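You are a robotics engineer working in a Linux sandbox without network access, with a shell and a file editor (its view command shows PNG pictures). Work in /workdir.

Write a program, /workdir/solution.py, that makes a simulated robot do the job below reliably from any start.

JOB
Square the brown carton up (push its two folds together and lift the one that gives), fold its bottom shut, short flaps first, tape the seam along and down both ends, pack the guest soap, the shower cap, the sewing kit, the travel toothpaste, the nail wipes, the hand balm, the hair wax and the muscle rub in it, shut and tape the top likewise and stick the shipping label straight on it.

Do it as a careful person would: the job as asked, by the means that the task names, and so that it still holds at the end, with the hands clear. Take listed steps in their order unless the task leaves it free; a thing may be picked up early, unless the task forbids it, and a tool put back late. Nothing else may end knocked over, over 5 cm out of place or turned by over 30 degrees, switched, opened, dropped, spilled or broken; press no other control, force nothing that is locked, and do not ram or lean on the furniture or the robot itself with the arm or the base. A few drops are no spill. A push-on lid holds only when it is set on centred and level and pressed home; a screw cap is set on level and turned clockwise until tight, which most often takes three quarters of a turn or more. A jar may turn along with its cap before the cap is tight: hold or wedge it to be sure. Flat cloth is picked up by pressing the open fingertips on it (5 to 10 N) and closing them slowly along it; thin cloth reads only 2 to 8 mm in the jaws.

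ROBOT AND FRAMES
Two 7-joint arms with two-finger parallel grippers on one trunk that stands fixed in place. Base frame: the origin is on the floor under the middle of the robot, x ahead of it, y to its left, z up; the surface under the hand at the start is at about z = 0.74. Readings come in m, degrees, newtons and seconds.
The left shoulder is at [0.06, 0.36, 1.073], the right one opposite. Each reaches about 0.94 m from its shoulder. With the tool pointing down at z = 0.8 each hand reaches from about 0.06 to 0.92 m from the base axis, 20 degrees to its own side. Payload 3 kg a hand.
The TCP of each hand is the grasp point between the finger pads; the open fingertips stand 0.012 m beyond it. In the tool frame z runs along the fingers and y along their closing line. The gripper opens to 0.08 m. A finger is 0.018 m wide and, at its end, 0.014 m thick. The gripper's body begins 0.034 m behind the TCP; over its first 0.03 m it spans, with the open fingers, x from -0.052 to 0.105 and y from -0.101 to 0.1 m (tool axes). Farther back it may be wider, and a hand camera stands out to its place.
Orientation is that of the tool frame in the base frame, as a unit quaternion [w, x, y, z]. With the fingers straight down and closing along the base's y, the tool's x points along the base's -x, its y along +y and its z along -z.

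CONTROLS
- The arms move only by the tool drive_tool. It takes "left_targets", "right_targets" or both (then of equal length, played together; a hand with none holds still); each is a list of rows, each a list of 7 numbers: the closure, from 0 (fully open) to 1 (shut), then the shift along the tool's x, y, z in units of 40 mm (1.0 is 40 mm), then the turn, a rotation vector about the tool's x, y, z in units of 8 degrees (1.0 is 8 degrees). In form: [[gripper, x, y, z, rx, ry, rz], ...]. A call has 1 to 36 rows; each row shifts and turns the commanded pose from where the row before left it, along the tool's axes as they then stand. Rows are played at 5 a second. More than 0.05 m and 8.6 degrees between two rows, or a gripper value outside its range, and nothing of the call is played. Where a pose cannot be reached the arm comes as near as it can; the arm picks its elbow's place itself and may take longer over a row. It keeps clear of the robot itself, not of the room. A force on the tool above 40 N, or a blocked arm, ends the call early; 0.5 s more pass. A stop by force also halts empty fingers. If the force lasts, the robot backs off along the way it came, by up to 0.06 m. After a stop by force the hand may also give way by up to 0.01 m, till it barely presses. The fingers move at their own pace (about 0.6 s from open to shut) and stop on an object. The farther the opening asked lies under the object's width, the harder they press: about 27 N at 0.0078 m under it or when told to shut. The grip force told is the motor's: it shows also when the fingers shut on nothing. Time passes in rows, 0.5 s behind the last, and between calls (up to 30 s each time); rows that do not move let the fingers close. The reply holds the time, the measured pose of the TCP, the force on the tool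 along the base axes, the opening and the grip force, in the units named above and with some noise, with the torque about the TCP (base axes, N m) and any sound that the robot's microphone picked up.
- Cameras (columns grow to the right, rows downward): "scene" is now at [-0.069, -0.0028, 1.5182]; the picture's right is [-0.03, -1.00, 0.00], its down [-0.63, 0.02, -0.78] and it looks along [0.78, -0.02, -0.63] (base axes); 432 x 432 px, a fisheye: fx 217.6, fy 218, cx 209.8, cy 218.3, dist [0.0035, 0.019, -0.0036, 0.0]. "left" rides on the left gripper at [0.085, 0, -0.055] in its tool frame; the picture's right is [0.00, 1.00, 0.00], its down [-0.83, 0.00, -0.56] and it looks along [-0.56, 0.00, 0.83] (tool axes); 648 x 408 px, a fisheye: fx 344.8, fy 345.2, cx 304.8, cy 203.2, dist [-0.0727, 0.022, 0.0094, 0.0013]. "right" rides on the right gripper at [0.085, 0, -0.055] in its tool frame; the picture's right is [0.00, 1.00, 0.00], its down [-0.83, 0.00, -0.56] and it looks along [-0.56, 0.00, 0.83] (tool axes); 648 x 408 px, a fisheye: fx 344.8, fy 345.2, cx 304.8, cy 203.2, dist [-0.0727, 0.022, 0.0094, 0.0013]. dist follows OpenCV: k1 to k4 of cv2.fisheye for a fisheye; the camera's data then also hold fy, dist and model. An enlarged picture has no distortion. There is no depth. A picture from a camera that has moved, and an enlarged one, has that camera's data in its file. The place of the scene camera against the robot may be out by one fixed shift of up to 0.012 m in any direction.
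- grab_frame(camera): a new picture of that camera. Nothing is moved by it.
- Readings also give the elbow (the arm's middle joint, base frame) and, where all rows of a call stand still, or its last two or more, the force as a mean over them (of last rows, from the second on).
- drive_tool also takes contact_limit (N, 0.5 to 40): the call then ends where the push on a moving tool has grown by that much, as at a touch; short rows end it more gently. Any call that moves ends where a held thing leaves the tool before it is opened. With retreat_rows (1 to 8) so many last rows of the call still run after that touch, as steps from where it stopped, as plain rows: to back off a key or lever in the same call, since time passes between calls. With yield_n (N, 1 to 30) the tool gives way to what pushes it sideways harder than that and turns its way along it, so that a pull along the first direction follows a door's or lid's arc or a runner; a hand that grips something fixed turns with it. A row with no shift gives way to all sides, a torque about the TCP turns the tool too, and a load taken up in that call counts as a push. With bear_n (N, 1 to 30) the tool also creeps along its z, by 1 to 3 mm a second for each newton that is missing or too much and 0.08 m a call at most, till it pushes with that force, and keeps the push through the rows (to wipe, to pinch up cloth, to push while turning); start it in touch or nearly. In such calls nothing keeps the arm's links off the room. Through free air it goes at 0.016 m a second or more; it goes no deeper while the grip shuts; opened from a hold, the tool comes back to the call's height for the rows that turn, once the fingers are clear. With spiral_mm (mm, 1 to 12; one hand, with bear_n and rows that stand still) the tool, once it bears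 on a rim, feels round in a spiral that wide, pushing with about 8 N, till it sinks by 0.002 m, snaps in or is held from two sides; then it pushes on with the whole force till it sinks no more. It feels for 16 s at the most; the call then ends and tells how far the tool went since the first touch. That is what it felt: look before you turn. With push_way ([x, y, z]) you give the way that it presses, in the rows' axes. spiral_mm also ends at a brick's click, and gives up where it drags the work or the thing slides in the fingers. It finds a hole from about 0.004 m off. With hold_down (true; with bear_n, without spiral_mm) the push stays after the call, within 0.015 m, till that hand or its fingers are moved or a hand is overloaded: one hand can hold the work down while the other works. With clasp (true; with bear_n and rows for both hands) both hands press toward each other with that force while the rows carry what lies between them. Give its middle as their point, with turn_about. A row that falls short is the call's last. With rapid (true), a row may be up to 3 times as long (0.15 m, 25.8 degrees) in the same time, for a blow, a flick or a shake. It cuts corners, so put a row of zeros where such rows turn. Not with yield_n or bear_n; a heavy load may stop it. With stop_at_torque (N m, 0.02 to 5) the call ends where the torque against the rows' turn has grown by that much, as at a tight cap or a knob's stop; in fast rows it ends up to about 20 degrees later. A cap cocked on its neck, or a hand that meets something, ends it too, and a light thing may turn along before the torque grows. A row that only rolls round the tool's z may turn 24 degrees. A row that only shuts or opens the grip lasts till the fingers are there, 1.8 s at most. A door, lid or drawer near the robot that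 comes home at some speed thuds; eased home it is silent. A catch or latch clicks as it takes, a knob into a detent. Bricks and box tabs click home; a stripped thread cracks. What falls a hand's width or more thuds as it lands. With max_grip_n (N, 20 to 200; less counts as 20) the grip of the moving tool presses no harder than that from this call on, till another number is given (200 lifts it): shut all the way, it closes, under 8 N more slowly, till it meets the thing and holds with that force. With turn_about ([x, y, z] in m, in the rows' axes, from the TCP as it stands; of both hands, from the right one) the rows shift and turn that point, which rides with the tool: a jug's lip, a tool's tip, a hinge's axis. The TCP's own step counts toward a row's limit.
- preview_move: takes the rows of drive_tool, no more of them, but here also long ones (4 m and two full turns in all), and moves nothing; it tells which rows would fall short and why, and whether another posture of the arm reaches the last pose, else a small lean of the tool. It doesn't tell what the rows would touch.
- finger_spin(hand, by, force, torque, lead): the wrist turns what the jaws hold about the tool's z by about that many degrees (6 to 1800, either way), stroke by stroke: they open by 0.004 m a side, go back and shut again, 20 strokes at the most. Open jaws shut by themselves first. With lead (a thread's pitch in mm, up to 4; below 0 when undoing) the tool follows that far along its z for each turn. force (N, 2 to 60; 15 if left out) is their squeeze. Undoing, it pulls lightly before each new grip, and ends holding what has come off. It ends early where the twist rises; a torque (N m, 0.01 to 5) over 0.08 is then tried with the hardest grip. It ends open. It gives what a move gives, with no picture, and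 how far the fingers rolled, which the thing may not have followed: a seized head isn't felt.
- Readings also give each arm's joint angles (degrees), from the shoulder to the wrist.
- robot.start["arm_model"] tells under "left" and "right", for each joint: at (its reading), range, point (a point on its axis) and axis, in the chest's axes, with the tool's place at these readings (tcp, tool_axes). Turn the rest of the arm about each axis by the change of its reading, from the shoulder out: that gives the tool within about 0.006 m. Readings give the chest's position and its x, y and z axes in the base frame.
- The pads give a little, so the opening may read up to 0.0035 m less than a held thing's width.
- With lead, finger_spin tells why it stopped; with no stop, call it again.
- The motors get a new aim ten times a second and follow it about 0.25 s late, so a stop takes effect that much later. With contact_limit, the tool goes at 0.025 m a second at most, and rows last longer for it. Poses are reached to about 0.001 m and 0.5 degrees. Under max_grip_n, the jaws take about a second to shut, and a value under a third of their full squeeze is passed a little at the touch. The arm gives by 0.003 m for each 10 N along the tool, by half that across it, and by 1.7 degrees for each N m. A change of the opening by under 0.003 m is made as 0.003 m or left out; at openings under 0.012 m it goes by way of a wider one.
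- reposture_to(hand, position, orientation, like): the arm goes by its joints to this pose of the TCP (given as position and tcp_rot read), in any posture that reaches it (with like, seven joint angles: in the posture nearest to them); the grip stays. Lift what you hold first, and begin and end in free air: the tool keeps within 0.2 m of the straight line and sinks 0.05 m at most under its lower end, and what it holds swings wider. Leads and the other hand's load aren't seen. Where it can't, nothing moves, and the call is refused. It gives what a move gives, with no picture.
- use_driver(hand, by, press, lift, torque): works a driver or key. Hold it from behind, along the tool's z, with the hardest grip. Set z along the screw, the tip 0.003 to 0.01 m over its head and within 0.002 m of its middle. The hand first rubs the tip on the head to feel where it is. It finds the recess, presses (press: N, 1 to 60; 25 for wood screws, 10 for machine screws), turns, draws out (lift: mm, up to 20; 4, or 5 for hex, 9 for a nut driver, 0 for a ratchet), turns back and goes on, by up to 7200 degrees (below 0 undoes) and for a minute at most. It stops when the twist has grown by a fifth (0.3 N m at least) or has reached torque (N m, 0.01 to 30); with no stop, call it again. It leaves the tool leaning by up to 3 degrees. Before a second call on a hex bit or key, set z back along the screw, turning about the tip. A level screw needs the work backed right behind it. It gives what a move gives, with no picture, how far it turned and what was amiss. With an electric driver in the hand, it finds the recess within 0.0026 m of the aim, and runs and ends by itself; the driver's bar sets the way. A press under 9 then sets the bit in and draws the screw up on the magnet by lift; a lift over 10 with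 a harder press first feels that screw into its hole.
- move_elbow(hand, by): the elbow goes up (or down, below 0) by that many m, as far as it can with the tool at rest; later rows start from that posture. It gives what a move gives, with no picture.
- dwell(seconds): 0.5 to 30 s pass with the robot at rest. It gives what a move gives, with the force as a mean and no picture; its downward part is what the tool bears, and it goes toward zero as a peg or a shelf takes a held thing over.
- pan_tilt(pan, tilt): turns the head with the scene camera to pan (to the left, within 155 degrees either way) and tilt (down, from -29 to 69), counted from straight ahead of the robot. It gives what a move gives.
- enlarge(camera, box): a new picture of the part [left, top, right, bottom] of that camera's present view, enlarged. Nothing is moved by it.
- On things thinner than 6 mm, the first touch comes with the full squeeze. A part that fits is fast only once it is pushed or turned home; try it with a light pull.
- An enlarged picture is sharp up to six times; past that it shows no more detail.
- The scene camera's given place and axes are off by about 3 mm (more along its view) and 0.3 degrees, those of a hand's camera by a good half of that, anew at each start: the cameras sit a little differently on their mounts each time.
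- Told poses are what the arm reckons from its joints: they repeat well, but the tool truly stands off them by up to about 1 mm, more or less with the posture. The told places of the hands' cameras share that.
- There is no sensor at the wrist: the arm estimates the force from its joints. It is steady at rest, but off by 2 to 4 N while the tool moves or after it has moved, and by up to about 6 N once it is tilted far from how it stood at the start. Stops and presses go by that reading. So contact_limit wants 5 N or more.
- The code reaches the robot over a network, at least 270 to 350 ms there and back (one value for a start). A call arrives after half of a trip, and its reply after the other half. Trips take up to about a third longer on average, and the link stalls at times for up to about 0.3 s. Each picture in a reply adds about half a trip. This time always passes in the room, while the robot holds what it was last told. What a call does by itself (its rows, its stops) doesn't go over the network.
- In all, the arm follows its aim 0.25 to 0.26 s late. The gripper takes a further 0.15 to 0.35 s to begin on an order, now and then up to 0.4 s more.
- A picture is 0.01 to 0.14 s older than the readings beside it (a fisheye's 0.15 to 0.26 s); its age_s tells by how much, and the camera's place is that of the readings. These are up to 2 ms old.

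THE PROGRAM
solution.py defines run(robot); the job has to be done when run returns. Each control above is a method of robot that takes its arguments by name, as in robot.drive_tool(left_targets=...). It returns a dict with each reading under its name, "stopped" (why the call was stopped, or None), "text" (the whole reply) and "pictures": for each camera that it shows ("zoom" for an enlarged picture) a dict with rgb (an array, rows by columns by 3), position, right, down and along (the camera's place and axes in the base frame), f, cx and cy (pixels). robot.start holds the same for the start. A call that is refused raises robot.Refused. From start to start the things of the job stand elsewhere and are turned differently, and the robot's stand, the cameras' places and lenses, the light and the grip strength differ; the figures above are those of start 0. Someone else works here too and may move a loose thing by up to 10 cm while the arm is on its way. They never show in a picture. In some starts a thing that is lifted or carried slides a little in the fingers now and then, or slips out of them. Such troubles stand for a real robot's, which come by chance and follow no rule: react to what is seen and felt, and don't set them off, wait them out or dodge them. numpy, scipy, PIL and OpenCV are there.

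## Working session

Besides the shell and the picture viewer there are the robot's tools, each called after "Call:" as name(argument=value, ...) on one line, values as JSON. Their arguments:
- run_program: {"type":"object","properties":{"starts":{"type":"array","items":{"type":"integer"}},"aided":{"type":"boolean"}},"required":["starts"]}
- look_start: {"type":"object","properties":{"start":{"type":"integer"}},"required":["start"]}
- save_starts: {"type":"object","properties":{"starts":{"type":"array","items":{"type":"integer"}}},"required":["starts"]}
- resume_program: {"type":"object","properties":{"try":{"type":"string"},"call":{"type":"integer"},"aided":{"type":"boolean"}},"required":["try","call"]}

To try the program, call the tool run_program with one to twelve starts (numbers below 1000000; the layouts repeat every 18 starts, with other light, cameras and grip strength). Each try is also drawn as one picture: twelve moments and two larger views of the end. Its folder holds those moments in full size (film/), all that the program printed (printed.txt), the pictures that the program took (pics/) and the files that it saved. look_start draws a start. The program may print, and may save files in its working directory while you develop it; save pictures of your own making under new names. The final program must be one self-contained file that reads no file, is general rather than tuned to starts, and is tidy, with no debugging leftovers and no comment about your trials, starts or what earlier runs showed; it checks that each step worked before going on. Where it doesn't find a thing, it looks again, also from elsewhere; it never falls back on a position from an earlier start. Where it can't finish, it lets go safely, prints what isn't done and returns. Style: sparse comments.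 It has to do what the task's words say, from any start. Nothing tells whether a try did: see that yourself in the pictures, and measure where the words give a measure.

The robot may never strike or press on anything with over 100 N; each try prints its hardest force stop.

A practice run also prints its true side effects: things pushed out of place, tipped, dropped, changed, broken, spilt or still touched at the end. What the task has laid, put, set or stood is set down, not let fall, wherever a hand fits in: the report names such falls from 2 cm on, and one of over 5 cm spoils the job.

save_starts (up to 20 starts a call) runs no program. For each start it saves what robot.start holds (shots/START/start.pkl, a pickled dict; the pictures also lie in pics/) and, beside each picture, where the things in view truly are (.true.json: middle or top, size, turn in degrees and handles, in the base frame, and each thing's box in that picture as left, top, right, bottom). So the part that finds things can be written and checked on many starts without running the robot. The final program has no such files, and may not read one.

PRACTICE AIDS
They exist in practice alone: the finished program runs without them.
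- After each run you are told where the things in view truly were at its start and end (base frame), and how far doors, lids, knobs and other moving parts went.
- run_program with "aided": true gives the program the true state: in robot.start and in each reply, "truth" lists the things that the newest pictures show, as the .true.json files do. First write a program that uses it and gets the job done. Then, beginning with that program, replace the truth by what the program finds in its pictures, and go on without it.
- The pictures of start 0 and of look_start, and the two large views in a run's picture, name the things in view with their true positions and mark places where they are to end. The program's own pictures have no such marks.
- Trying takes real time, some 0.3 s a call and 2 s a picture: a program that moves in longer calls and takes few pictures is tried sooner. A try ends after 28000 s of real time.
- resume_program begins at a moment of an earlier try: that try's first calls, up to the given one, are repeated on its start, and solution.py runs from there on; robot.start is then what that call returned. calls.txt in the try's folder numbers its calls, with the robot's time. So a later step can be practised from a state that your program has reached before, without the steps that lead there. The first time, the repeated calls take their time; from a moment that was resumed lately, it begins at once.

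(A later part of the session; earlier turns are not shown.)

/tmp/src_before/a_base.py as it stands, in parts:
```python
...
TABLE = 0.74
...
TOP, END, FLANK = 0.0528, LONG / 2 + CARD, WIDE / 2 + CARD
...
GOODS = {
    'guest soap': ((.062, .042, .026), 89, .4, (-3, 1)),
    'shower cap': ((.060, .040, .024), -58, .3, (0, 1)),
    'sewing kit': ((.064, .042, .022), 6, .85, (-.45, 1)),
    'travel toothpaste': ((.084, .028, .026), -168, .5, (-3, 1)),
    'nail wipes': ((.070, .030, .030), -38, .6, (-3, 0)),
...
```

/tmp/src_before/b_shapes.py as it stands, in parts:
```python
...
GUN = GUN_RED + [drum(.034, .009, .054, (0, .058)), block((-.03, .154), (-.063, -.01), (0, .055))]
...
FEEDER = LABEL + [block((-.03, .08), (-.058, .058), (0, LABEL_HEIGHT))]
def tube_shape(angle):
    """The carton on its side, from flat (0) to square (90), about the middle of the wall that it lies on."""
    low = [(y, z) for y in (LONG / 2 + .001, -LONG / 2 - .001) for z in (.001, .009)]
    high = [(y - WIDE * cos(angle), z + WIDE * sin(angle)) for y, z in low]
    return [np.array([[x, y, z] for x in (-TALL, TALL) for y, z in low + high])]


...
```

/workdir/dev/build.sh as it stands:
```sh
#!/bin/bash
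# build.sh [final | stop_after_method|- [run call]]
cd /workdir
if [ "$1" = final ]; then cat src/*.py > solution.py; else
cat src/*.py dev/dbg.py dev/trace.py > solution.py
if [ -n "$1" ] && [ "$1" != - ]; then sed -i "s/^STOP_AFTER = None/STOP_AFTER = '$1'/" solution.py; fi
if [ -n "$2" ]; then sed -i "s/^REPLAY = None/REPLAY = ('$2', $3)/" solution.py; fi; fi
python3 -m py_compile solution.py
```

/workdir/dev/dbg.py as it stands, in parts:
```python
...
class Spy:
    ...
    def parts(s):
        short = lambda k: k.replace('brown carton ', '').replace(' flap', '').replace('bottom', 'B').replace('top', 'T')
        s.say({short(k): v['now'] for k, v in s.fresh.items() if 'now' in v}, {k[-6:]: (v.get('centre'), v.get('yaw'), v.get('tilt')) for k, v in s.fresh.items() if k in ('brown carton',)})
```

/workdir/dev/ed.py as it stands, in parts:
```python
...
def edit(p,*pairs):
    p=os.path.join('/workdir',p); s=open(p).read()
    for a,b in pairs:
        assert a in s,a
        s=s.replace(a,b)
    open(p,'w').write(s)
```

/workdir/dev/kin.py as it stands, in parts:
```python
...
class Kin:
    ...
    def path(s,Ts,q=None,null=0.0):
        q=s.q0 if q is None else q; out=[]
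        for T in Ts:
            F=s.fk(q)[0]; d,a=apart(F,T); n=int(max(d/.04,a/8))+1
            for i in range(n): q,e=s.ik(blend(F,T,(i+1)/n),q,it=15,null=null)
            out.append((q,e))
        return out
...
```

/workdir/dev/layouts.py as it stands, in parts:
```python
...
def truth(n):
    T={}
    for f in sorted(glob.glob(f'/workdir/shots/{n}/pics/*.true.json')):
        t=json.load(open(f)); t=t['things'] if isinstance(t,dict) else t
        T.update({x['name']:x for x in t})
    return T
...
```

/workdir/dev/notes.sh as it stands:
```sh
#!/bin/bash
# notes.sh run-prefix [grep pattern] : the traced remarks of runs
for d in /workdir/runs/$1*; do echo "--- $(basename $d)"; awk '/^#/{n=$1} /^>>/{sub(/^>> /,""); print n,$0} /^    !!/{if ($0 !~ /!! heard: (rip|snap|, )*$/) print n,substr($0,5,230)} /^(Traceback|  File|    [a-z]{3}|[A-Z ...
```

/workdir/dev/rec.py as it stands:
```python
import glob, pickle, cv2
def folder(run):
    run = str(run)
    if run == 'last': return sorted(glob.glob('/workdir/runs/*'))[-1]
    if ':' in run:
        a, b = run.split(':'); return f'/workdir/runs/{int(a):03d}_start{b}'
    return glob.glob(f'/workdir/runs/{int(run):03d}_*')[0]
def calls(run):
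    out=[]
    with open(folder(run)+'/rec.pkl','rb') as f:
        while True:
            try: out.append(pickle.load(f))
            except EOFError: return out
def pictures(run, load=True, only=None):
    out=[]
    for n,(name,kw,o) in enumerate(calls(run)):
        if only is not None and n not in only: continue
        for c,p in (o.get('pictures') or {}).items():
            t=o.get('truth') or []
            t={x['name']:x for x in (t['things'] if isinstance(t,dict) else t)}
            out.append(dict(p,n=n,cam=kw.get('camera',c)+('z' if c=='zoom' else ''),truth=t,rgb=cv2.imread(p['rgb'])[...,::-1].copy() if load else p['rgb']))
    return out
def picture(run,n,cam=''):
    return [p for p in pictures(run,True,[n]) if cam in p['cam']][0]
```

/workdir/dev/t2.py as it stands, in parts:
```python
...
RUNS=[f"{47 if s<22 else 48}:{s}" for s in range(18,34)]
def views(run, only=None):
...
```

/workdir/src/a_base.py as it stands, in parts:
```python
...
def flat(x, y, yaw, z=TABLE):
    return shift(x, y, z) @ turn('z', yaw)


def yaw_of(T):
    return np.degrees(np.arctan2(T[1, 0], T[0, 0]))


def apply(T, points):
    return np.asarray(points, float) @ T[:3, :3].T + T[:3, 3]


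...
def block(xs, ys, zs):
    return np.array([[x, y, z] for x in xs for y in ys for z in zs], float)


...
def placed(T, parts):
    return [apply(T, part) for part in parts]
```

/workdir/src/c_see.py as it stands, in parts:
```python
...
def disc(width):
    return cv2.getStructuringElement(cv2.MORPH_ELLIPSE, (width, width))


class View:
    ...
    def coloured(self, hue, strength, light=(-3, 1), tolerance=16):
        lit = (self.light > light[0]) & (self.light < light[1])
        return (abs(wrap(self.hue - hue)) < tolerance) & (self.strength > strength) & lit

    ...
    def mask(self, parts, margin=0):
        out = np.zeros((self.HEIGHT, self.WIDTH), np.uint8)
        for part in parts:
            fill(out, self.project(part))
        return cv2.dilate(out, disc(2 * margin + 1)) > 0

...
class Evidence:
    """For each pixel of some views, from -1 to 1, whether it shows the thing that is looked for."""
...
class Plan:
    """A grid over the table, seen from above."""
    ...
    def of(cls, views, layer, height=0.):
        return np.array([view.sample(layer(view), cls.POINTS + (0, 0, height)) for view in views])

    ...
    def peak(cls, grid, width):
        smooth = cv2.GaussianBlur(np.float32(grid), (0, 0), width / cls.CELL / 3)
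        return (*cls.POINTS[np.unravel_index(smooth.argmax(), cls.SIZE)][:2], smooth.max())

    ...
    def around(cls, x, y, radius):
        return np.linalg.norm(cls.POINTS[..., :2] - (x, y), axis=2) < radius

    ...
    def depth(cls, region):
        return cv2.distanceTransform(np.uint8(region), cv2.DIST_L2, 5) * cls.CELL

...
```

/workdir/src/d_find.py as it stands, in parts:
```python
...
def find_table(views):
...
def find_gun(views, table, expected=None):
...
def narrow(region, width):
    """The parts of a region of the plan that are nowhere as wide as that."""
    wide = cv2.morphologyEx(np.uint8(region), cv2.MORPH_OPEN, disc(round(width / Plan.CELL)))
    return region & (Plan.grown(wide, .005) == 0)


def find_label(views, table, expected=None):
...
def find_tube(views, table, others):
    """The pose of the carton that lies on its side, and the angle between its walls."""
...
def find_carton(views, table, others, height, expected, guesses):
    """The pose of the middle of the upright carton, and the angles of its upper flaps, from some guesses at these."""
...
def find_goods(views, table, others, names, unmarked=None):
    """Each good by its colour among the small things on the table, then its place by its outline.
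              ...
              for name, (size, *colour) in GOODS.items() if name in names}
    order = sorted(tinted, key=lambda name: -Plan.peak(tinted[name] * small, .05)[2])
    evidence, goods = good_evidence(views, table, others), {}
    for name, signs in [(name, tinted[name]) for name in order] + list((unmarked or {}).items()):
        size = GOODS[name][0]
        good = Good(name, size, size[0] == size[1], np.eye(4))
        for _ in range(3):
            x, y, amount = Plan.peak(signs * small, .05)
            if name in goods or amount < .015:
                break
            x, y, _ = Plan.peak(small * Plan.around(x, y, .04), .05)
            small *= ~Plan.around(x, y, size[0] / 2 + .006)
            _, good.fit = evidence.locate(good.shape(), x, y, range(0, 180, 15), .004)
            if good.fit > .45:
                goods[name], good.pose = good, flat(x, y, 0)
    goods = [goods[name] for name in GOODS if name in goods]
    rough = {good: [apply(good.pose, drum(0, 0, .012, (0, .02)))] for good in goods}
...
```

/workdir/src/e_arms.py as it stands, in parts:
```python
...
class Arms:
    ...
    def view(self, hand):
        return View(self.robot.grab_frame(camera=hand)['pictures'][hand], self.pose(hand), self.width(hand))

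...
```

```bash
cd /workdir; dev/build.sh && echo ok; cat dev/t2.py; cd dev; time python3 t8.py 47:18 47:19 47:20 47:21 48:22 48:23 48:24 48:25 2>&1 | tail -30
```

```text
ok
import sys, glob, time; sys.path.insert(0,'/workdir/dev')
from rec import *
for f in sorted(glob.glob('/workdir/src/[a-y]_*.py')): exec(compile(open(f).read(),f,'exec'))
np.set_printoptions(precision=4,suppress=True,linewidth=200)
RUNS=[f"{47 if s<22 else 48}:{s}" for s in range(18,34)]
def views(run, only=None):
    C=calls(run); out=[]; last=None
    for n,(name,kw,o) in enumerate(C):
        if 'left_position' in o: last=o
        if name=='grab_frame' and kw['camera']!='scene' and (only is None or n in only):
            h=kw['camera']; p=dict(o['pictures'][h]); p['rgb']=cv2.imread(p['rgb'])[...,::-1].copy()
            w,x,y,z=last[h+'_tcp_rot']; T=shift(last[h+'_position']); T[:3,:3]=Rotation.from_quat([x,y,z,w]).as_matrix()
            v=View(p,T,last[h+'_width']); v.n=n; v.hand=h; v.T=T; v.pic=p; out.append(v)
            t=o.get('truth') or []; v.truth={x['name']:x for x in (t['things'] if isinstance(t,dict) else t)}
    return out
def alltruth(run):
    T={}
    for name,kw,o in calls(run):
        t=o.get('truth') or []; T.update({x['name']:x for x in (t['things'] if isinstance(t,dict) else t)})
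    return T
def err(P,t,dy=0,per=360):
    if P is None or t is None: return 'none'
    return f"({(P[0,3]-t['centre'][0])*1e3:5.1f} {(P[1,3]-t['centre'][1])*1e3:5.1f} {wrap(yaw_of(P)-t['yaw']-dy,per):5.1f})"
gun 8 mean [2.06 0.24 1.  ]
     [(4.8, 0.2, 1.0, '48:22', 2, 'red tape gun'), (2.6, 0.5, 1.0, '47:20', 2, 'red tape gun'), (2.3, 0.2, 1.0, '47:18', 2, 'red tape gun')]
     [(2.6, 0.5, 1.0, '47:20', 2, 'red tape gun'), (1.6, 0.5, 1.0, '47:21', 2, 'red tape gun'), (2.3, 0.2, 1.0, '47:18', 2, 'red tape gun')]
label 8 mean [2.79 0.64 1.  ]
     [(5.3, 1.1, 1.0, '48:22', 2, 'shipping label'), (3.2, 0.0, 1.0, '47:18', 2, 'shipping label'), (3.1, 0.6, 1.0, '48:25', 2, 'shipping label')]
     [(5.3, 1.1, 1.0, '48:22', 2, 'shipping label'), (2.3, 1.1, 1.0, '48:24', 2, 'shipping label'), (1.3, 0.9, 1.0, '48:23', 2, 'shipping label')]
goods 64 mean [1.82 0.59 0.9 ]
     [(5.3, 2.9, 0.98, '48:24', 2, 'shower cap'), (4.1, 0.1, 0.98, '48:24', 2, 'nail wipes'), (3.6, 2.5, 0.8, '47:19', 2, 'travel toothpaste')]
     [(5.3, 2.9, 0.98, '48:24', 2, 'shower cap'), (0.0, 2.8, 0.99, '48:22', 2, 'sewing kit'), (0.2, 2.6, 0.97, '48:25', 2, 'sewing kit')]
     [(1.6, 0.0, 0.72, '48:24', 2, 'muscle rub'), (0.4, 0.0, 0.75, '47:18', 2, 'muscle rub'), (1.5, 0.0, 0.76, '48:22', 2, 'hand balm')]
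good near 14 mean [1.66 0.2  0.97]
     [(3.3, 0.5, 1.0, '48:24', 20, 'sewing kit'), (2.9, 0.1, 0.99, '48:23', 18, 'sewing kit'), (2.9, 0.1, 0.98, '48:24', 18, 'guest soap')]
     [(2.0, 0.6, 0.96, '48:23', 22, 'travel toothpaste'), (3.3, 0.5, 1.0, '48:24', 20, 'sewing kit'), (0.9, 0.4, 0.96, '48:25', 16, 'guest soap')]
     [(0.9, 0.0, 0.9, '48:22', 22, 'muscle rub'), (0.5, 0.0, 0.9, '48:22', 24, 'hair wax'), (0.7, 0.1, 0.96, '48:22', 14, 'guest soap')]
real	0m25.874s
user	0m25.081s
sys	0m1.298s
```

```bash
cd /workdir/dev; (python3 t8.py 48:26 48:27 48:28 48:29 48:30 48:31 48:32 48:33 2>&1 | grep -A3 '^goods') ; python3 t8.py 62:35 62:36 62:37 62:38 2>&1 | grep -A3 '^goods'
cat > /tmp/c.py <<'E'
import sys; sys.path.insert(0,'/workdir/dev')
from t2 import *
run='62:36'
V=views(run,(2,3,5,6)); table=find_table(V); gun,lab=find_gun(V,table),find_label(V,table)
V=views(run,(394,395)); print([v.n for v in V])
t0=time.time()
r=find_carton(V,table,placed(gun,GUN)+placed(lab,FEEDER),TOP,flat(.645,0,0,TABLE+TOP),((55,55,-75,-75),(0,0,0,0),(60,60,-75,-75),(88,88,40,40)))
print(r and (r[0][:2,3],yaw_of(r[0]),r[1]),time.time()-t0,{k:v['now'] for k,v in V[0].truth.items() if 'top flap' in k})
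E
python3 /tmp/c.py
```

```text
goods 64 mean [18.17 16.07  0.87]
     [(999, 999, 0.0, '48:32', 2, 'nail wipes'), (7.0, 0.2, 0.89, '48:33', 2, 'sewing kit'), (6.3, 0.0, 0.65, '48:29', 2, 'muscle rub')]
     [(999, 999, 0.0, '48:32', 2, 'nail wipes'), (5.0, 3.2, 0.97, '48:28', 2, 'shower cap'), (3.6, 3.2, 0.77, '48:30', 2, 'sewing kit')]
     [(999, 999, 0.0, '48:32', 2, 'nail wipes'), (6.3, 0.0, 0.65, '48:29', 2, 'muscle rub'), (4.0, 0.0, 0.75, '48:27', 2, 'travel toothpaste')]
[394, 395]
(array([ 0.639, -0.001]), np.float64(3.0000000000000004), array([63., 68., 35., 35.])) 0.42908310890197754 {'brown carton front top flap': 34.8, 'brown carton back top flap': 33.8, 'brown carton left top flap': 88.3}
```

```bash
cd /workdir/dev; python3 t8.py 62:35 2>&1 | tail -5
cat > /tmp/c.py <<'E'
import sys; sys.path.insert(0,'/workdir/dev')
from t2 import *
run='48:32'
V=views(run,(2,3,5,6)); table=find_table(V); gun,lab=find_gun(V,table),find_label(V,table)
T={}; [T.update(v.truth) for v in V]
others=placed(gun,GUN)+placed(lab,FEEDER); t=find_tube(V,table,others); others+=placed(t[0],tube_shape(0))
loc=Evidence.locate
def L(s,parts,x,y,yaws,step=.008):
    r=loc(s,parts,x,y,yaws,step); 
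    if step==.004: print(round(x,3),round(y,3),r[0][:2,3],round(r[1],2),np.ptp(parts[0],axis=0))
    return r
Evidence.locate=L
G=find_goods(V,table,others,list(GOODS))
print([g.name for g in G]); print({k:T[k]['centre'] for k in GOODS})
E
python3 /tmp/c.py
```

```text
                      ~~~~~^^^^^
  File "/workdir/dev/rec.py", line 10, in calls
    with open(folder(run)+'/rec.pkl','rb') as f:
         ~~~~^^^^^^^^^^^^^^^^^^^^^^^^^^^^^
FileNotFoundError: [Errno 2] No such file or directory: '/workdir/runs/062_start35/rec.pkl'
0.705 0.288 [0.7051 0.2874] 0.92 [0.064 0.042 0.022]
0.76 0.19 [0.76   0.1888] 0.9 [0.04   0.0394 0.036 ]
0.832 0.358 [0.8285 0.3513] 0.88 [0.04   0.0394 0.036 ]
0.605 0.263 [0.6069 0.263 ] 0.97 [0.06  0.04  0.024]
0.855 0.032 [0.854 0.034] 0.89 [0.04   0.0394 0.036 ]
0.658 0.152 [0.6609 0.1539] 0.93 [0.062 0.042 0.026]
0.855 0.125 [0.8572 0.1255] 0.84 [0.084 0.028 0.026]
['guest soap', 'shower cap', 'sewing kit', 'travel toothpaste', 'hand balm', 'hair wax', 'muscle rub']
{'guest soap': [0.663, 0.153, 0.753], 'shower cap': [0.609, 0.262, 0.752], 'sewing kit': [0.708, 0.286, 0.751], 'travel toothpaste': [0.856, 0.126, 0.753], 'nail wipes': [0.943, 0.253, 0.755], 'hand balm': [0.761, 0.188, 0.758], 'hair wax': [0.854, 0.035, 0.758], 'muscle rub': [0.829, 0.35, 0.758]}
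```

```bash
cd /workdir; cat dev/show.py | head -30; python3 dev/show.py 48:32 2 648 2 5; ls runs | tail -20; ls runs/062_start35 runs/062_start36
```

```text
import sys, cv2, numpy as np, glob, os, pickle
# show.py run cols size numbers|ranges|patterns   -> /tmp/a.png
sys.path.insert(0, os.path.dirname(__file__))
from rec import pictures
run=sys.argv[1]; cols=int(sys.argv[2]); size=int(sys.argv[3])
P=pictures(run, False); fs=[]
for pat in sys.argv[4:] or ['']:
    if pat.isdigit(): fs+=[p for p in P if p['n']==int(pat)]
    elif '-' in pat and pat.replace('-','').isdigit():
        lo,hi=map(int,pat.split('-')); fs+=[p for p in P if lo<=p['n']<=hi]
    else: fs+=[p for p in P if pat in p['cam']]
if os.path.exists('/tmp/a.png'): os.remove('/tmp/a.png')
ims=[]
for p in fs:
    im=cv2.imread(p['rgb'])
    if p['down'][2]>0.05: im=cv2.rotate(im,cv2.ROTATE_180)
    s=size/im.shape[1]
    im=cv2.resize(im,None,fx=s,fy=s,interpolation=cv2.INTER_AREA if s<1 else cv2.INTER_CUBIC)
    cv2.putText(im,f"{p['n']} {p['cam']}",(3,14),0,0.45,(0,255,255),1); ims.append(im)
rows=[]
for i in range(0,len(ims),cols):
    h=max(m.shape[0] for m in ims[i:i+cols]); R=np.zeros((h,size*cols,3),np.uint8)
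    for k,m in enumerate(ims[i:i+cols]): R[:m.shape[0],k*size:k*size+m.shape[1]]=m[:,:size]
    rows.append(R)
cv2.imwrite('/tmp/a.png',np.vstack(rows)); print(len(ims))
2
053_start38
054_start38
055_start38
056_start36
057_start36
058_start38
059_start38
060_start36
061_start36
061_start37
061_start38
061_start52
062_start36
062_start37
062_start38
062_start52
063_start36
064_start36
065_start36
066_start36
runs/062_start36:
calls.txt
film
film.png
log.txt
p
pics
printed.txt
rec.pkl
solution.pyls: cannot access 'runs/062_start35': No such file or directory
```

View /tmp/a.png

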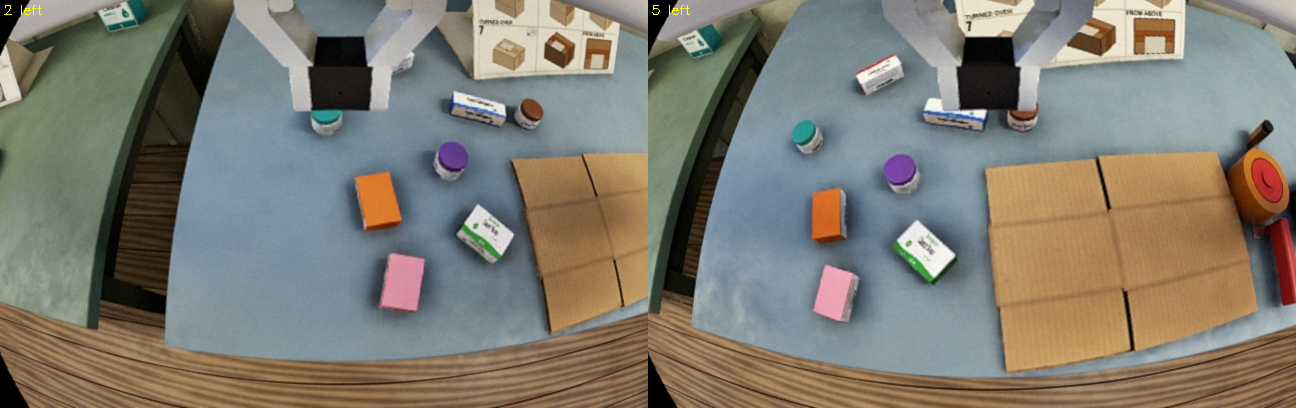

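```bash
cd /workdir/dev; cat > /tmp/c.py <<'E'
import sys; sys.path.insert(0,'/workdir/dev')
from t2 import *
for run in RUNS:
    V=views(run,(2,3,5,6)); table=find_table(V); gun,lab=find_gun(V,table),find_label(V,table)
    T={}; [T.update(v.truth) for v in V]
    others=placed(gun,GUN)+placed(lab,FEEDER); t=find_tube(V,table,others); others+=placed(t[0],tube_shape(0))+[apply(gun, block((-.17, 0), (-.045, .01), (0, .055)))]
    views_=V
    free = {view: ~view.mask(others, 4) for view in V}
    solid = Plan.of(V, lambda v: v.thing * free[v], .018)
    small = narrow((solid.min(0) > -.3) & (solid.max(0) > .3) & (Plan.depth(table) > .012), .08)
    small = cv2.morphologyEx(np.uint8(small), cv2.MORPH_OPEN, disc(7))
    looks = Plan.of(V, free.get, .018).sum(0) + .5
    out=[]
    for name,(size,*colour) in GOODS.items():
        g=Plan.of(V, lambda v: v.coloured(*colour, 8) & free[v], size[2] - .006).sum(0) / looks*small
        m=Plan.around(*T[name]['centre'][:2],.06)
        out.append(f"{Plan.peak(g*m,.05)[2]:.3f}/{Plan.peak(g*~m,.05)[2]:.3f}")
    rest=small.copy()
    for name in GOODS: rest*=~Plan.around(*T[name]['centre'][:2],.055)
    print(run,' '.join(out),np.round(Plan.peak(rest,.05),2))
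E
python3 /tmp/c.py
```

```text
47:18 0.198/0.000 0.605/0.016 0.607/0.000 0.065/0.000 0.128/0.000 0.344/0.000 0.415/0.026 0.456/0.000 [1.15 0.1  0.27]
47:19 0.096/0.000 0.560/0.000 0.603/0.000 0.056/0.000 0.090/0.000 0.398/0.000 0.249/0.009 0.426/0.000 [1.15 0.44 0.48]
47:20 0.150/0.000 0.485/0.022 0.161/0.000 0.040/0.000 0.033/0.000 0.327/0.000 0.409/0.002 0.459/0.000 [1.15 0.53 0.48]
47:21 0.066/0.000 0.589/0.056 0.613/0.000 0.069/0.000 0.081/0.000 0.414/0.000 0.320/0.000 0.389/0.000 [1.15 0.53 0.48]
48:22 0.075/0.000 0.616/0.032 0.576/0.000 0.098/0.000 0.070/0.006 0.353/0.000 0.335/0.017 0.244/0.000 [ 1.15 -0.28  0.87]
48:23 0.106/0.000 0.619/0.000 0.605/0.000 0.091/0.000 0.057/0.002 0.450/0.000 0.391/0.048 0.478/0.000 [1.15 0.53 0.5 ]
48:24 0.077/0.000 0.541/0.001 0.602/0.000 0.055/0.000 0.057/0.025 0.397/0.000 0.386/0.010 0.459/0.000 [1.15 0.54 0.15]
48:25 0.110/0.000 0.557/0.011 0.542/0.000 0.081/0.000 0.053/0.000 0.439/0.000 0.414/0.015 0.393/0.000 [1.15 0.53 0.26]
48:26 0.125/0.000 0.589/0.008 0.565/0.000 0.103/0.000 0.144/0.001 0.371/0.000 0.384/0.010 0.455/0.000 [ 1.15 -0.32  0.65]
48:27 0.136/0.000 0.383/0.027 0.613/0.000 0.063/0.000 0.132/0.000 0.383/0.000 0.378/0.004 0.433/0.000 [1.15 0.48 0.34]
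48:28 0.169/0.000 0.638/0.006 0.603/0.000 0.068/0.000 0.073/0.000 0.447/0.000 0.367/0.035 0.402/0.000 [ 0.35 -0.9   0.  ]
48:29 0.146/0.000 0.353/0.000 0.545/0.000 0.095/0.000 0.085/0.000 0.420/0.000 0.369/0.000 0.440/0.000 [ 1.15 -0.69  0.43]
48:30 0.151/0.000 0.416/0.000 0.421/0.000 0.081/0.000 0.110/0.000 0.381/0.000 0.424/0.003 0.407/0.000 [1.15 0.48 0.51]
48:31 0.049/0.000 0.616/0.039 0.592/0.000 0.053/0.000 0.150/0.000 0.346/0.000 0.417/0.000 0.399/0.000 [1.15 0.53 0.48]
48:32 0.145/0.000 0.432/0.003 0.603/0.000 0.062/0.000 0.012/0.000 0.440/0.000 0.413/0.030 0.435/0.000 [1.15 0.54 0.42]
48:33 0.034/0.000 0.595/0.020 0.556/0.000 0.051/0.000 0.064/0.001 0.413/0.000 0.389/0.023 0.393/0.000 [1.15 0.49 0.52]
```

```bash
cd /workdir; cat dev/ed.py; python3 - <<'E'
import sys; sys.path.insert(0,'/workdir/dev')
from ed import edit
edit('/workdir/src/d_find.py',
("    small = narrow((solid.min(0) > -.3) & (solid.max(0) > .3) & (Plan.depth(table) > .012), .08)\n",
 "    inner = (Plan.depth(table) > .012) & (Plan.POINTS[..., 0] < 1.08)\n    small = narrow((solid.min(0) > -.3) & (solid.max(0) > .3) & inner, .08)\n"),
("amount < .015","amount < .006"))
E
cd dev; python3 t8.py 48:32 48:33 62:36 62:37 62:38 2>&1 | grep -A3 '^goods'; cd ..; dev/build.sh
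```

```text
import os
def edit(p,*pairs):
    p=os.path.join('/workdir',p); s=open(p).read()
    for a,b in pairs:
        assert a in s,a
        s=s.replace(a,b)
    open(p,'w').write(s)
goods 73 mean [234.89 233.06   0.67]
     [(999, 999, 0.0, '62:38', 253, 'muscle rub'), (999, 999, 0.0, '62:38', 259, 'muscle rub'), (999, 999, 0.0, '62:38', 265, 'muscle rub')]
     [(999, 999, 0.0, '62:38', 253, 'muscle rub'), (999, 999, 0.0, '62:38', 259, 'muscle rub'), (999, 999, 0.0, '62:38', 265, 'muscle rub')]
     [(999, 999, 0.0, '62:38', 253, 'muscle rub'), (999, 999, 0.0, '62:38', 259, 'muscle rub'), (999, 999, 0.0, '62:38', 265, 'muscle rub')]
```

Call:
run_program(starts=[37,38,39,40], aided=true)

```text
start 37: the program ran to its end; ended at 788 s after 357 calls; force stops 0; side effects: none; picture: runs/067_start37/film.png
truly, at the start (base frame, m): brown carton middle [0.693, -0.145, 0.742], turned -102.0 degrees; guest soap middle [0.783, 0.245, 0.753], turned 73.0 degrees; brown carton inside top [0.649, -0.136, 0.818], turned -102.0 degrees; shower cap middle [0.918, 0.187, 0.752], turned 21.0 degrees; sewing kit middle [0.901, -0.077, 0.751], turned 90.0 degrees; travel toothpaste middle [0.854, 0.038, 0.753], turned -40.0 degrees; nail wipes middle [0.757, 0.091, 0.755], turned 106.0 degrees; hand balm middle [0.657, 0.27, 0.758], turned 173.0 degrees; hair wax middle [0.552, 0.036, 0.758], turned -171.0 degrees; muscle rub middle [0.639, 0.138, 0.758], turned 149.0 degrees; shipping label middle [0.772, -0.654, 0.815], turned -67.0 degrees; brown carton back bottom flap middle [0.576, -0.274, 0.751], turned to 0.0 degrees (shut 90.0, open 0.0); brown carton right bottom flap middle [0.572, -0.309, 0.744], turned to -0.0 degrees (shut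 90.0, open 0.0); brown carton back wall middle [0.663, -0.292, 0.751], turned to 178.0 degrees (shut 90.0, open 0.0); brown carton front bottom flap middle [0.606, -0.127, 0.742], turned to 0.0 degrees (shut 90.0, open 0.0); brown carton back top flap middle [0.75, -0.31, 0.751], turned to 0.0 degrees (shut 90.0, open 0.0)
truly, at the end (base frame, m): brown carton middle [0.648, 0.079, 0.866], turned -178.0 degrees; guest soap middle [0.788, 0.236, 0.753], turned 90.0 degrees; brown carton inside top [0.652, 0.003, 0.911], turned -178.0 degrees; shower cap middle [0.751, 0.314, 0.752], turned -120.0 degrees; sewing kit middle [0.65, -0.7, 0.751], turned 60.0 degrees; travel toothpaste middle [0.813, 0.413, 0.753], turned 0.0 degrees; nail wipes middle [0.839, 0.324, 0.755], turned 119.0 degrees; hand balm middle [0.676, 0.337, 0.758], turned -175.0 degrees; hair wax middle [0.578, 0.273, 0.758], turned -150.0 degrees; muscle rub middle [0.602, 0.349, 0.758], turned 179.0 degrees; shipping label middle [0.772, -0.654, 0.815], turned -67.0 degrees; brown carton front bottom flap middle [0.65, 0.041, 0.917], turned to 90.3 degrees (shut 90.0, open 0.0); brown carton left bottom flap middle [0.722, 0.007, 0.913], turned to 90.0 degrees (shut 90.0, open 0.0); brown carton right bottom flap middle [0.575, -0.002, 0.913], turned to 90.0 degrees (shut 90.0, open 0.0); brown carton back bottom flap middle [0.647, -0.036, 0.917], turned to 90.0 degrees (shut 90.0, open 0.0); brown carton right wall middle [0.537, -0.002, 0.866], turned to 87.5 degrees (shut 90.0, open 0.0)
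truly, parts that move: brown carton back bottom flap turns from 90 (shut) to 0 (open) degrees: 0 at the start, 0 to 90.3 on the way, 90 at the end; brown carton right bottom flap turns from 90 (shut) to 0 (open) degrees: -0 at the start, -0 to 164.2 on the way, 90 at the end; brown carton back wall turns from 90 (shut) to 0 (open) degrees: 178 at the start, 45 to 178 on the way, 92.5 at the end; brown carton front bottom flap turns from 90 (shut) to 0 (open) degrees: 0 at the start, -1 to 90.3 on the way, 90.3 at the end; brown carton back top flap turns from 90 (shut) to 0 (open) degrees: 0 at the start, 0 to 0 on the way, 0 at the end; brown carton left wall turns from 90 (shut) to 0 (open) degrees: 2 at the start, 2 to 135 on the way, 87.5 at the end; brown carton left bottom flap turns from 90 (shut) to 0 (open) degrees: 0 at the start, 0 to 165.1 on the way, 90 at the end; brown carton left top flap turns from 90 (shut) to 0 (open) degrees: 0 at the start, 0 to 0 on the way, 0 at the end
Stopped because the tape does not lie in one piece. Not done: taping the bottom, turning it over, spreading the top flaps, packing the goods, folding the short top flaps, shutting and taping the top, sticking the label on

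start 38: the program ran to its end; ended at 511 s after 236 calls; force stops 0; side effects: none; picture: runs/067_start38/film.png
truly, at the start (base frame, m): guest soap middle [0.647, 0.246, 0.753], turned -34.0 degrees; brown carton inside top [0.641, -0.004, 0.818], turned -102.0 degrees; shower cap middle [0.902, 0.102, 0.752], turned -12.0 degrees; sewing kit middle [0.846, -0.164, 0.751], turned -95.0 degrees; travel toothpaste middle [0.589, 0.382, 0.753], turned -54.0 degrees; nail wipes middle [0.843, 0.24, 0.755], turned 135.0 degrees; hand balm middle [0.568, 0.293, 0.758], turned -8.0 degrees; hair wax middle [0.806, 0.32, 0.758], turned -136.0 degrees; muscle rub middle [0.78, 0.158, 0.758], turned -116.0 degrees; shipping label middle [0.77, -0.518, 0.815], turned -89.0 degrees; brown carton back bottom flap middle [0.567, -0.142, 0.751], turned to 0.0 degrees (shut 90.0, open 0.0); brown carton back wall middle [0.654, -0.16, 0.751], turned to 178.0 degrees (shut 90.0, open 0.0); brown carton right bottom flap middle [0.563, -0.177, 0.744], turned to -0.0 degrees (shut 90.0, open 0.0); brown carton back top flap middle [0.741, -0.179, 0.751], turned to 0.0 degrees (shut 90.0, open 0.0); brown carton front bottom flap middle [0.598, 0.005, 0.742], turned to 0.0 degrees (shut 90.0, open 0.0); brown carton left bottom flap middle [0.609, 0.038, 0.748], turned to 0.0 degrees (shut 90.0, open 0.0)
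truly, at the end (base frame, m): brown carton middle [0.675, 0.076, 0.866], turned -177.0 degrees; guest soap middle [0.661, 0.288, 0.753], turned -30.0 degrees; brown carton inside top [0.679, -0.001, 0.911], turned -177.0 degrees; shower cap middle [0.811, 0.4, 0.752], turned 0.0 degrees; sewing kit middle [0.636, -0.562, 0.751], turned -120.0 degrees; travel toothpaste middle [0.589, 0.382, 0.753], turned -54.0 degrees; nail wipes middle [0.843, 0.24, 0.755], turned 135.0 degrees; hand balm middle [0.568, 0.293, 0.758], turned -8.0 degrees; hair wax middle [0.806, 0.32, 0.758], turned -136.0 degrees; muscle rub middle [0.812, 0.177, 0.758], turned -116.0 degrees; shipping label middle [0.77, -0.518, 0.815], turned -89.0 degrees; brown carton right bottom flap middle [0.603, -0.007, 0.913], turned to 89.7 degrees (shut 90.0, open 0.0); brown carton back bottom flap middle [0.675, -0.04, 0.918], turned to 89.1 degrees (shut 90.0, open 0.0); brown carton front bottom flap middle [0.677, 0.037, 0.918], turned to 89.0 degrees (shut 90.0, open 0.0); brown carton right wall middle [0.565, -0.007, 0.866], turned to 87.5 degrees (shut 90.0, open 0.0); brown carton back wall middle [0.677, -0.078, 0.866], turned to 92.5 degrees (shut 90.0, open 0.0)
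truly, parts that move: brown carton back bottom flap turns from 90 (shut) to 0 (open) degrees: 0 at the start, 0 to 90.3 on the way, 89.1 at the end; brown carton back wall turns from 90 (shut) to 0 (open) degrees: 178 at the start, 45 to 178 on the way, 92.5 at the end; brown carton right bottom flap turns from 90 (shut) to 0 (open) degrees: -0 at the start, -0 to 164.8 on the way, 89.7 at the end; brown carton back top flap turns from 90 (shut) to 0 (open) degrees: 0 at the start, 0 to 0 on the way, 0 at the end; brown carton front bottom flap turns from 90 (shut) to 0 (open) degrees: 0 at the start, -0.7 to 90.3 on the way, 89 at the end; brown carton left bottom flap turns from 90 (shut) to 0 (open) degrees: 0 at the start, 0 to 163.3 on the way, 89.7 at the end; brown carton front top flap turns from 90 (shut) to 0 (open) degrees: 0 at the start, 0 to 0.2 on the way, 0.2 at the end; brown carton left wall turns from 90 (shut) to 0 (open) degrees: 2 at the start, 2 to 135 on the way, 87.4 at the end
Stopped because a pose is out of reach. Not done: taping the bottom, turning it over, spreading the top flaps, packing the goods, folding the short top flaps, shutting and taping the top, sticking the label on

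start 39: the program ran to its end; ended at 926 s after 410 calls; force stops 2, the hardest at 40 N; side effects: parcel label is still touched; guest soap was let fall 4 cm into its place; shower cap was let fall 4 cm into its place; hand balm was let fall 3 cm into its place; hair wax was let fall 4 cm into its place; muscle rub was let fall 3 cm into its place; picture: runs/067_start39/film.png
truly, at the start (base frame, m): brown carton middle [0.677, -0.001, 0.742], turned -95.0 degrees; guest soap middle [0.606, 0.204, 0.753], turned -115.0 degrees; brown carton inside top [0.632, 0.003, 0.818], turned -95.0 degrees; shower cap middle [0.878, 0.073, 0.752], turned 58.0 degrees; sewing kit middle [0.884, -0.041, 0.751], turned 152.0 degrees; travel toothpaste middle [0.682, 0.38, 0.753], turned 39.0 degrees; nail wipes middle [0.826, 0.204, 0.755], turned 12.0 degrees; hand balm middle [0.681, 0.159, 0.758], turned -55.0 degrees; hair wax middle [0.571, 0.343, 0.758], turned -143.0 degrees; muscle rub middle [0.697, 0.24, 0.758], turned -102.0 degrees; shipping label middle [0.795, -0.505, 0.815], turned -90.0 degrees; brown carton back bottom flap middle [0.574, -0.142, 0.751], turned to 0.0 degrees (shut 90.0, open 0.0); brown carton back wall middle [0.663, -0.15, 0.751], turned to 178.0 degrees (shut 90.0, open 0.0); brown carton front bottom flap middle [0.588, 0.008, 0.742], turned to 0.0 degrees (shut 90.0, open 0.0); brown carton left bottom flap middle [0.595, 0.042, 0.748], turned to 0.0 degrees (shut 90.0, open 0.0); brown carton back top flap middle [0.751, -0.158, 0.751], turned to 0.0 degrees (shut 90.0, open 0.0)
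truly, at the end (base frame, m): brown carton middle [0.639, 0.075, 0.792], turned 1.0 degrees; shipping label middle [0.816, -0.519, 0.984], turned -123.0 degrees; label feeder middle [0.821, -0.505, 0.777], turned -90.0 degrees; red tape gun middle [0.716, -0.369, 0.769], turned 1.0 degrees; brown carton front top flap middle [0.64, 0.037, 0.843], turned to 90.2 degrees (shut 90.0, open 0.0); brown carton left top flap middle [0.57, -0.002, 0.839], turned to 89.9 degrees (shut 90.0, open 0.0); brown carton left wall middle [0.532, -0.004, 0.792], turned to 87.5 degrees (shut 90.0, open 0.0)
truly, parts that move: brown carton back bottom flap turns from 90 (shut) to 0 (open) degrees: 0 at the start, 0 to 90.3 on the way, 89.9 at the end; brown carton back wall turns from 90 (shut) to 0 (open) degrees: 178 at the start, 45 to 178 on the way, 92.5 at the end; brown carton front bottom flap turns from 90 (shut) to 0 (open) degrees: 0 at the start, -1 to 90.3 on the way, 90 at the end; brown carton left bottom flap turns from 90 (shut) to 0 (open) degrees: 0 at the start, 0 to 164 on the way, 89.7 at the end; brown carton back top flap turns from 90 (shut) to 0 (open) degrees: 0 at the start, -141 to 90.3 on the way, 90.1 at the end; brown carton front top flap turns from 90 (shut) to 0 (open) degrees: 0 at the start, -136.9 to 90.3 on the way, 90.2 at the end; brown carton left wall turns from 90 (shut) to 0 (open) degrees: 2 at the start, 2 to 135 on the way, 87.5 at the end; brown carton left top flap turns from 90 (shut) to 0 (open) degrees: 0 at the start, 0 to 107.2 on the way, 89.9 at the end
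Stopped because a pose is out of reach. Not done: sticking the label on

start 40: the program ran to its end; ended at 834 s after 351 calls; force stops 0; side effects: guest soap was let fall 3 cm into its place; shower cap was let fall 4 cm into its place; sewing kit was let fall 3 cm into its place; hand balm was let fall 3 cm into its place; hair wax was let fall 4 cm into its place; muscle rub was let fall 3 cm into its place; picture: runs/067_start40/film.png
truly, at the start (base frame, m): brown carton middle [0.678, -0.006, 0.742], turned -96.0 degrees; guest soap middle [0.598, 0.349, 0.753], turned 179.0 degrees; brown carton inside top [0.634, -0.001, 0.818], turned -96.0 degrees; shower cap middle [0.771, 0.267, 0.752], turned 121.0 degrees; sewing kit middle [0.685, 0.265, 0.751], turned -14.0 degrees; travel toothpaste middle [0.907, 0.254, 0.753], turned -163.0 degrees; nail wipes middle [0.796, 0.407, 0.755], turned -31.0 degrees; hand balm middle [0.681, 0.367, 0.758], turned -87.0 degrees; hair wax middle [0.638, 0.167, 0.758], turned 169.0 degrees; muscle rub middle [0.581, 0.252, 0.758], turned 140.0 degrees; shipping label middle [0.903, -0.52, 0.815], turned -80.0 degrees; brown carton back bottom flap middle [0.574, -0.145, 0.751], turned to 0.0 degrees (shut 90.0, open 0.0); brown carton back wall middle [0.662, -0.155, 0.751], turned to 178.0 degrees (shut 90.0, open 0.0); brown carton front bottom flap middle [0.59, 0.004, 0.742], turned to 0.0 degrees (shut 90.0, open 0.0); brown carton left bottom flap middle [0.598, 0.038, 0.748], turned to 0.0 degrees (shut 90.0, open 0.0); brown carton left wall middle [0.682, 0.029, 0.748], turned to 2.0 degrees (shut 90.0, open 0.0)
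truly, at the end (base frame, m): brown carton middle [0.634, 0.062, 0.792], turned 1.0 degrees; shipping label middle [0.638, -0.052, 0.846], turned -88.0 degrees; brown carton back top flap middle [0.642, -0.053, 0.843], turned to 90.2 degrees (shut 90.0, open 0.0); brown carton left top flap middle [0.564, -0.014, 0.839], turned to 89.9 degrees (shut 90.0, open 0.0); brown carton front top flap middle [0.634, 0.024, 0.843], turned to 90.2 degrees (shut 90.0, open 0.0); brown carton back wall middle [0.643, -0.091, 0.792], turned to 92.5 degrees (shut 90.0, open 0.0); brown carton left wall middle [0.526, -0.017, 0.792], turned to 87.5 degrees (shut 90.0, open 0.0); red tape gun middle [0.739, -0.347, 0.769], turned 3.0 degrees
truly, parts that move: brown carton back bottom flap turns from 90 (shut) to 0 (open) degrees: 0 at the start, 0 to 90.3 on the way, 90 at the end; brown carton back wall turns from 90 (shut) to 0 (open) degrees: 178 at the start, 45 to 178 on the way, 92.5 at the end; brown carton front bottom flap turns from 90 (shut) to 0 (open) degrees: 0 at the start, -0.7 to 90.3 on the way, 90 at the end; brown carton left bottom flap turns from 90 (shut) to 0 (open) degrees: 0 at the start, 0 to 163.3 on the way, 89.7 at the end; brown carton left wall turns from 90 (shut) to 0 (open) degrees: 2 at the start, 2 to 135 on the way, 87.5 at the end; brown carton back top flap turns from 90 (shut) to 0 (open) degrees: 0 at the start, -138.5 to 90.3 on the way, 90.2 at the end; brown carton front top flap turns from 90 (shut) to 0 (open) degrees: 0 at the start, -137.4 to 90.3 on the way, 90.2 at the end; brown carton left top flap turns from 90 (shut) to 0 (open) degrees: 0 at the start, 0 to 108.5 on the way, 89.9 at the end
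```

```bash
cd /workdir; dev/notes.sh 067 'TROUBLE|explains|CRASH|== (tape|stick|let_go)|stopped|reach|thud|END' | cut -c1-220
```

```text
--- 067_start37
#162 == tape t=343.9
#198 TROUBLE in tape the tape does not lie in one piece
TROUBLE in tape the tape does not lie in one piece
#198 == let_go t=433.4
#214 == tape t=461.3
#250 TROUBLE in tape the tape does not lie in one piece
TROUBLE in tape the tape does not lie in one piece
#250 == let_go t=550.2
#266 == tape t=577.7
#303 TROUBLE in tape the tape does not lie in one piece
TROUBLE in tape the tape does not lie in one piece
#303 == let_go t=668.1
#319 == tape t=695.9
#355 TROUBLE in tape the tape does not lie in one piece
TROUBLE in tape the tape does not lie in one piece
#355 == let_go t=785.6
#357 END t= 788.0
END t= 788.0
--- 067_start38
#112 == tape t=242.8
#119 !! stopped in row 4 (right hand): the held thing left the tool; the commanded pose is now the measured one
#152 TROUBLE in tape the tape gun does not meet the carton
TROUBLE in tape the tape gun does not meet the carton
#152 == let_go t=339.4
#168 == tape t=368.2
#176 !! right hand out of reach, approached as far as the arm can: row 14 (row 14: the arm is stretched; short by 0.02 m and 7.0 degrees)
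#180 TROUBLE in tape a pose is out of reach
TROUBLE in tape a pose is out of reach
#180 == let_go t=397.4
#195 == tape t=422.3
#203 !! right hand out of reach, approached as far as the arm can: row 14 (row 14: the arm is stretched; short by 0.021 m and 7.0 degrees)
#207 TROUBLE in tape a pose is out of reach
TROUBLE in tape a pose is out of reach
#207 == let_go t=453.3
#222 == tape t=478.0
#230 !! right hand out of reach, approached as far as the arm can: row 14 (row 14: the arm is stretched; short by 0.022 m and 7.0 degrees)
#234 TROUBLE in tape a pose is out of reach
TROUBLE in tape a pose is out of reach
#234 == let_go t=508.2
#236 END t= 510.9
END t= 510.9
--- 067_start39
#132 == tape t=277.3
#225 TROUBLE in put_in the sewing kit is not well gripped
TROUBLE in put_in the sewing kit is not well gripped
#225 == let_go t=505.8
#314 !! stopped in row 2 (right hand): the force on the tool changed by as much as was asked; the commanded pose now lies on the rows line, as far along as the tool got
#345 == tape t=770.4
#383 == stick_label t=867.3
#390 !! stopped in row 2 (right hand): the force on the tool passed its limit at 40 N (the readings are from after the stop); the commanded pose is now the measured one
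#390 TROUBLE in stick_label stopped in row 2 (right hand): the force on the tool passed its limit at 40 N (the readings are from after the stop); the commanded pose is now the measured one
TROUBLE in stick_label stopped in row 2 (right hand): the force on the tool passed its limit at 40 N (the readings are from after the stop); the commanded pose is now the measured one
#390 == let_go t=885.4
#402 == stick_label t=903.7
#407 !! stopped in row 5 (right hand): the force on the tool passed its limit at 40 N (the readings are from after the stop); the commanded pose is now the measured one
#407 TROUBLE in stick_label stopped in row 5 (right hand): the force on the tool passed its limit at 40 N (the readings are from after the stop); the commanded pose is now the measured one
TROUBLE in stick_label stopped in row 5 (right hand): the force on the tool passed its limit at 40 N (the readings are from after the stop); the commanded pose is now the measured one
#407 == let_go t=919.7
#410 !! right hand out of reach, approached as far as the arm can: row 3 (row 3: joint 5, 6 at its end (1 is at the shoulder); short by 0.009 m and 4.0 degrees)
#410 TROUBLE in look_again a pose is out of reach
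TROUBLE in look_again a pose is out of reach
#410 END t= 926.0
END t= 926.0
--- 067_start40
#100 == tape t=210.8
#278 == tape t=643.2
#315 == stick_label t=741.6
#351 END t= 832.6
END t= 832.6
```

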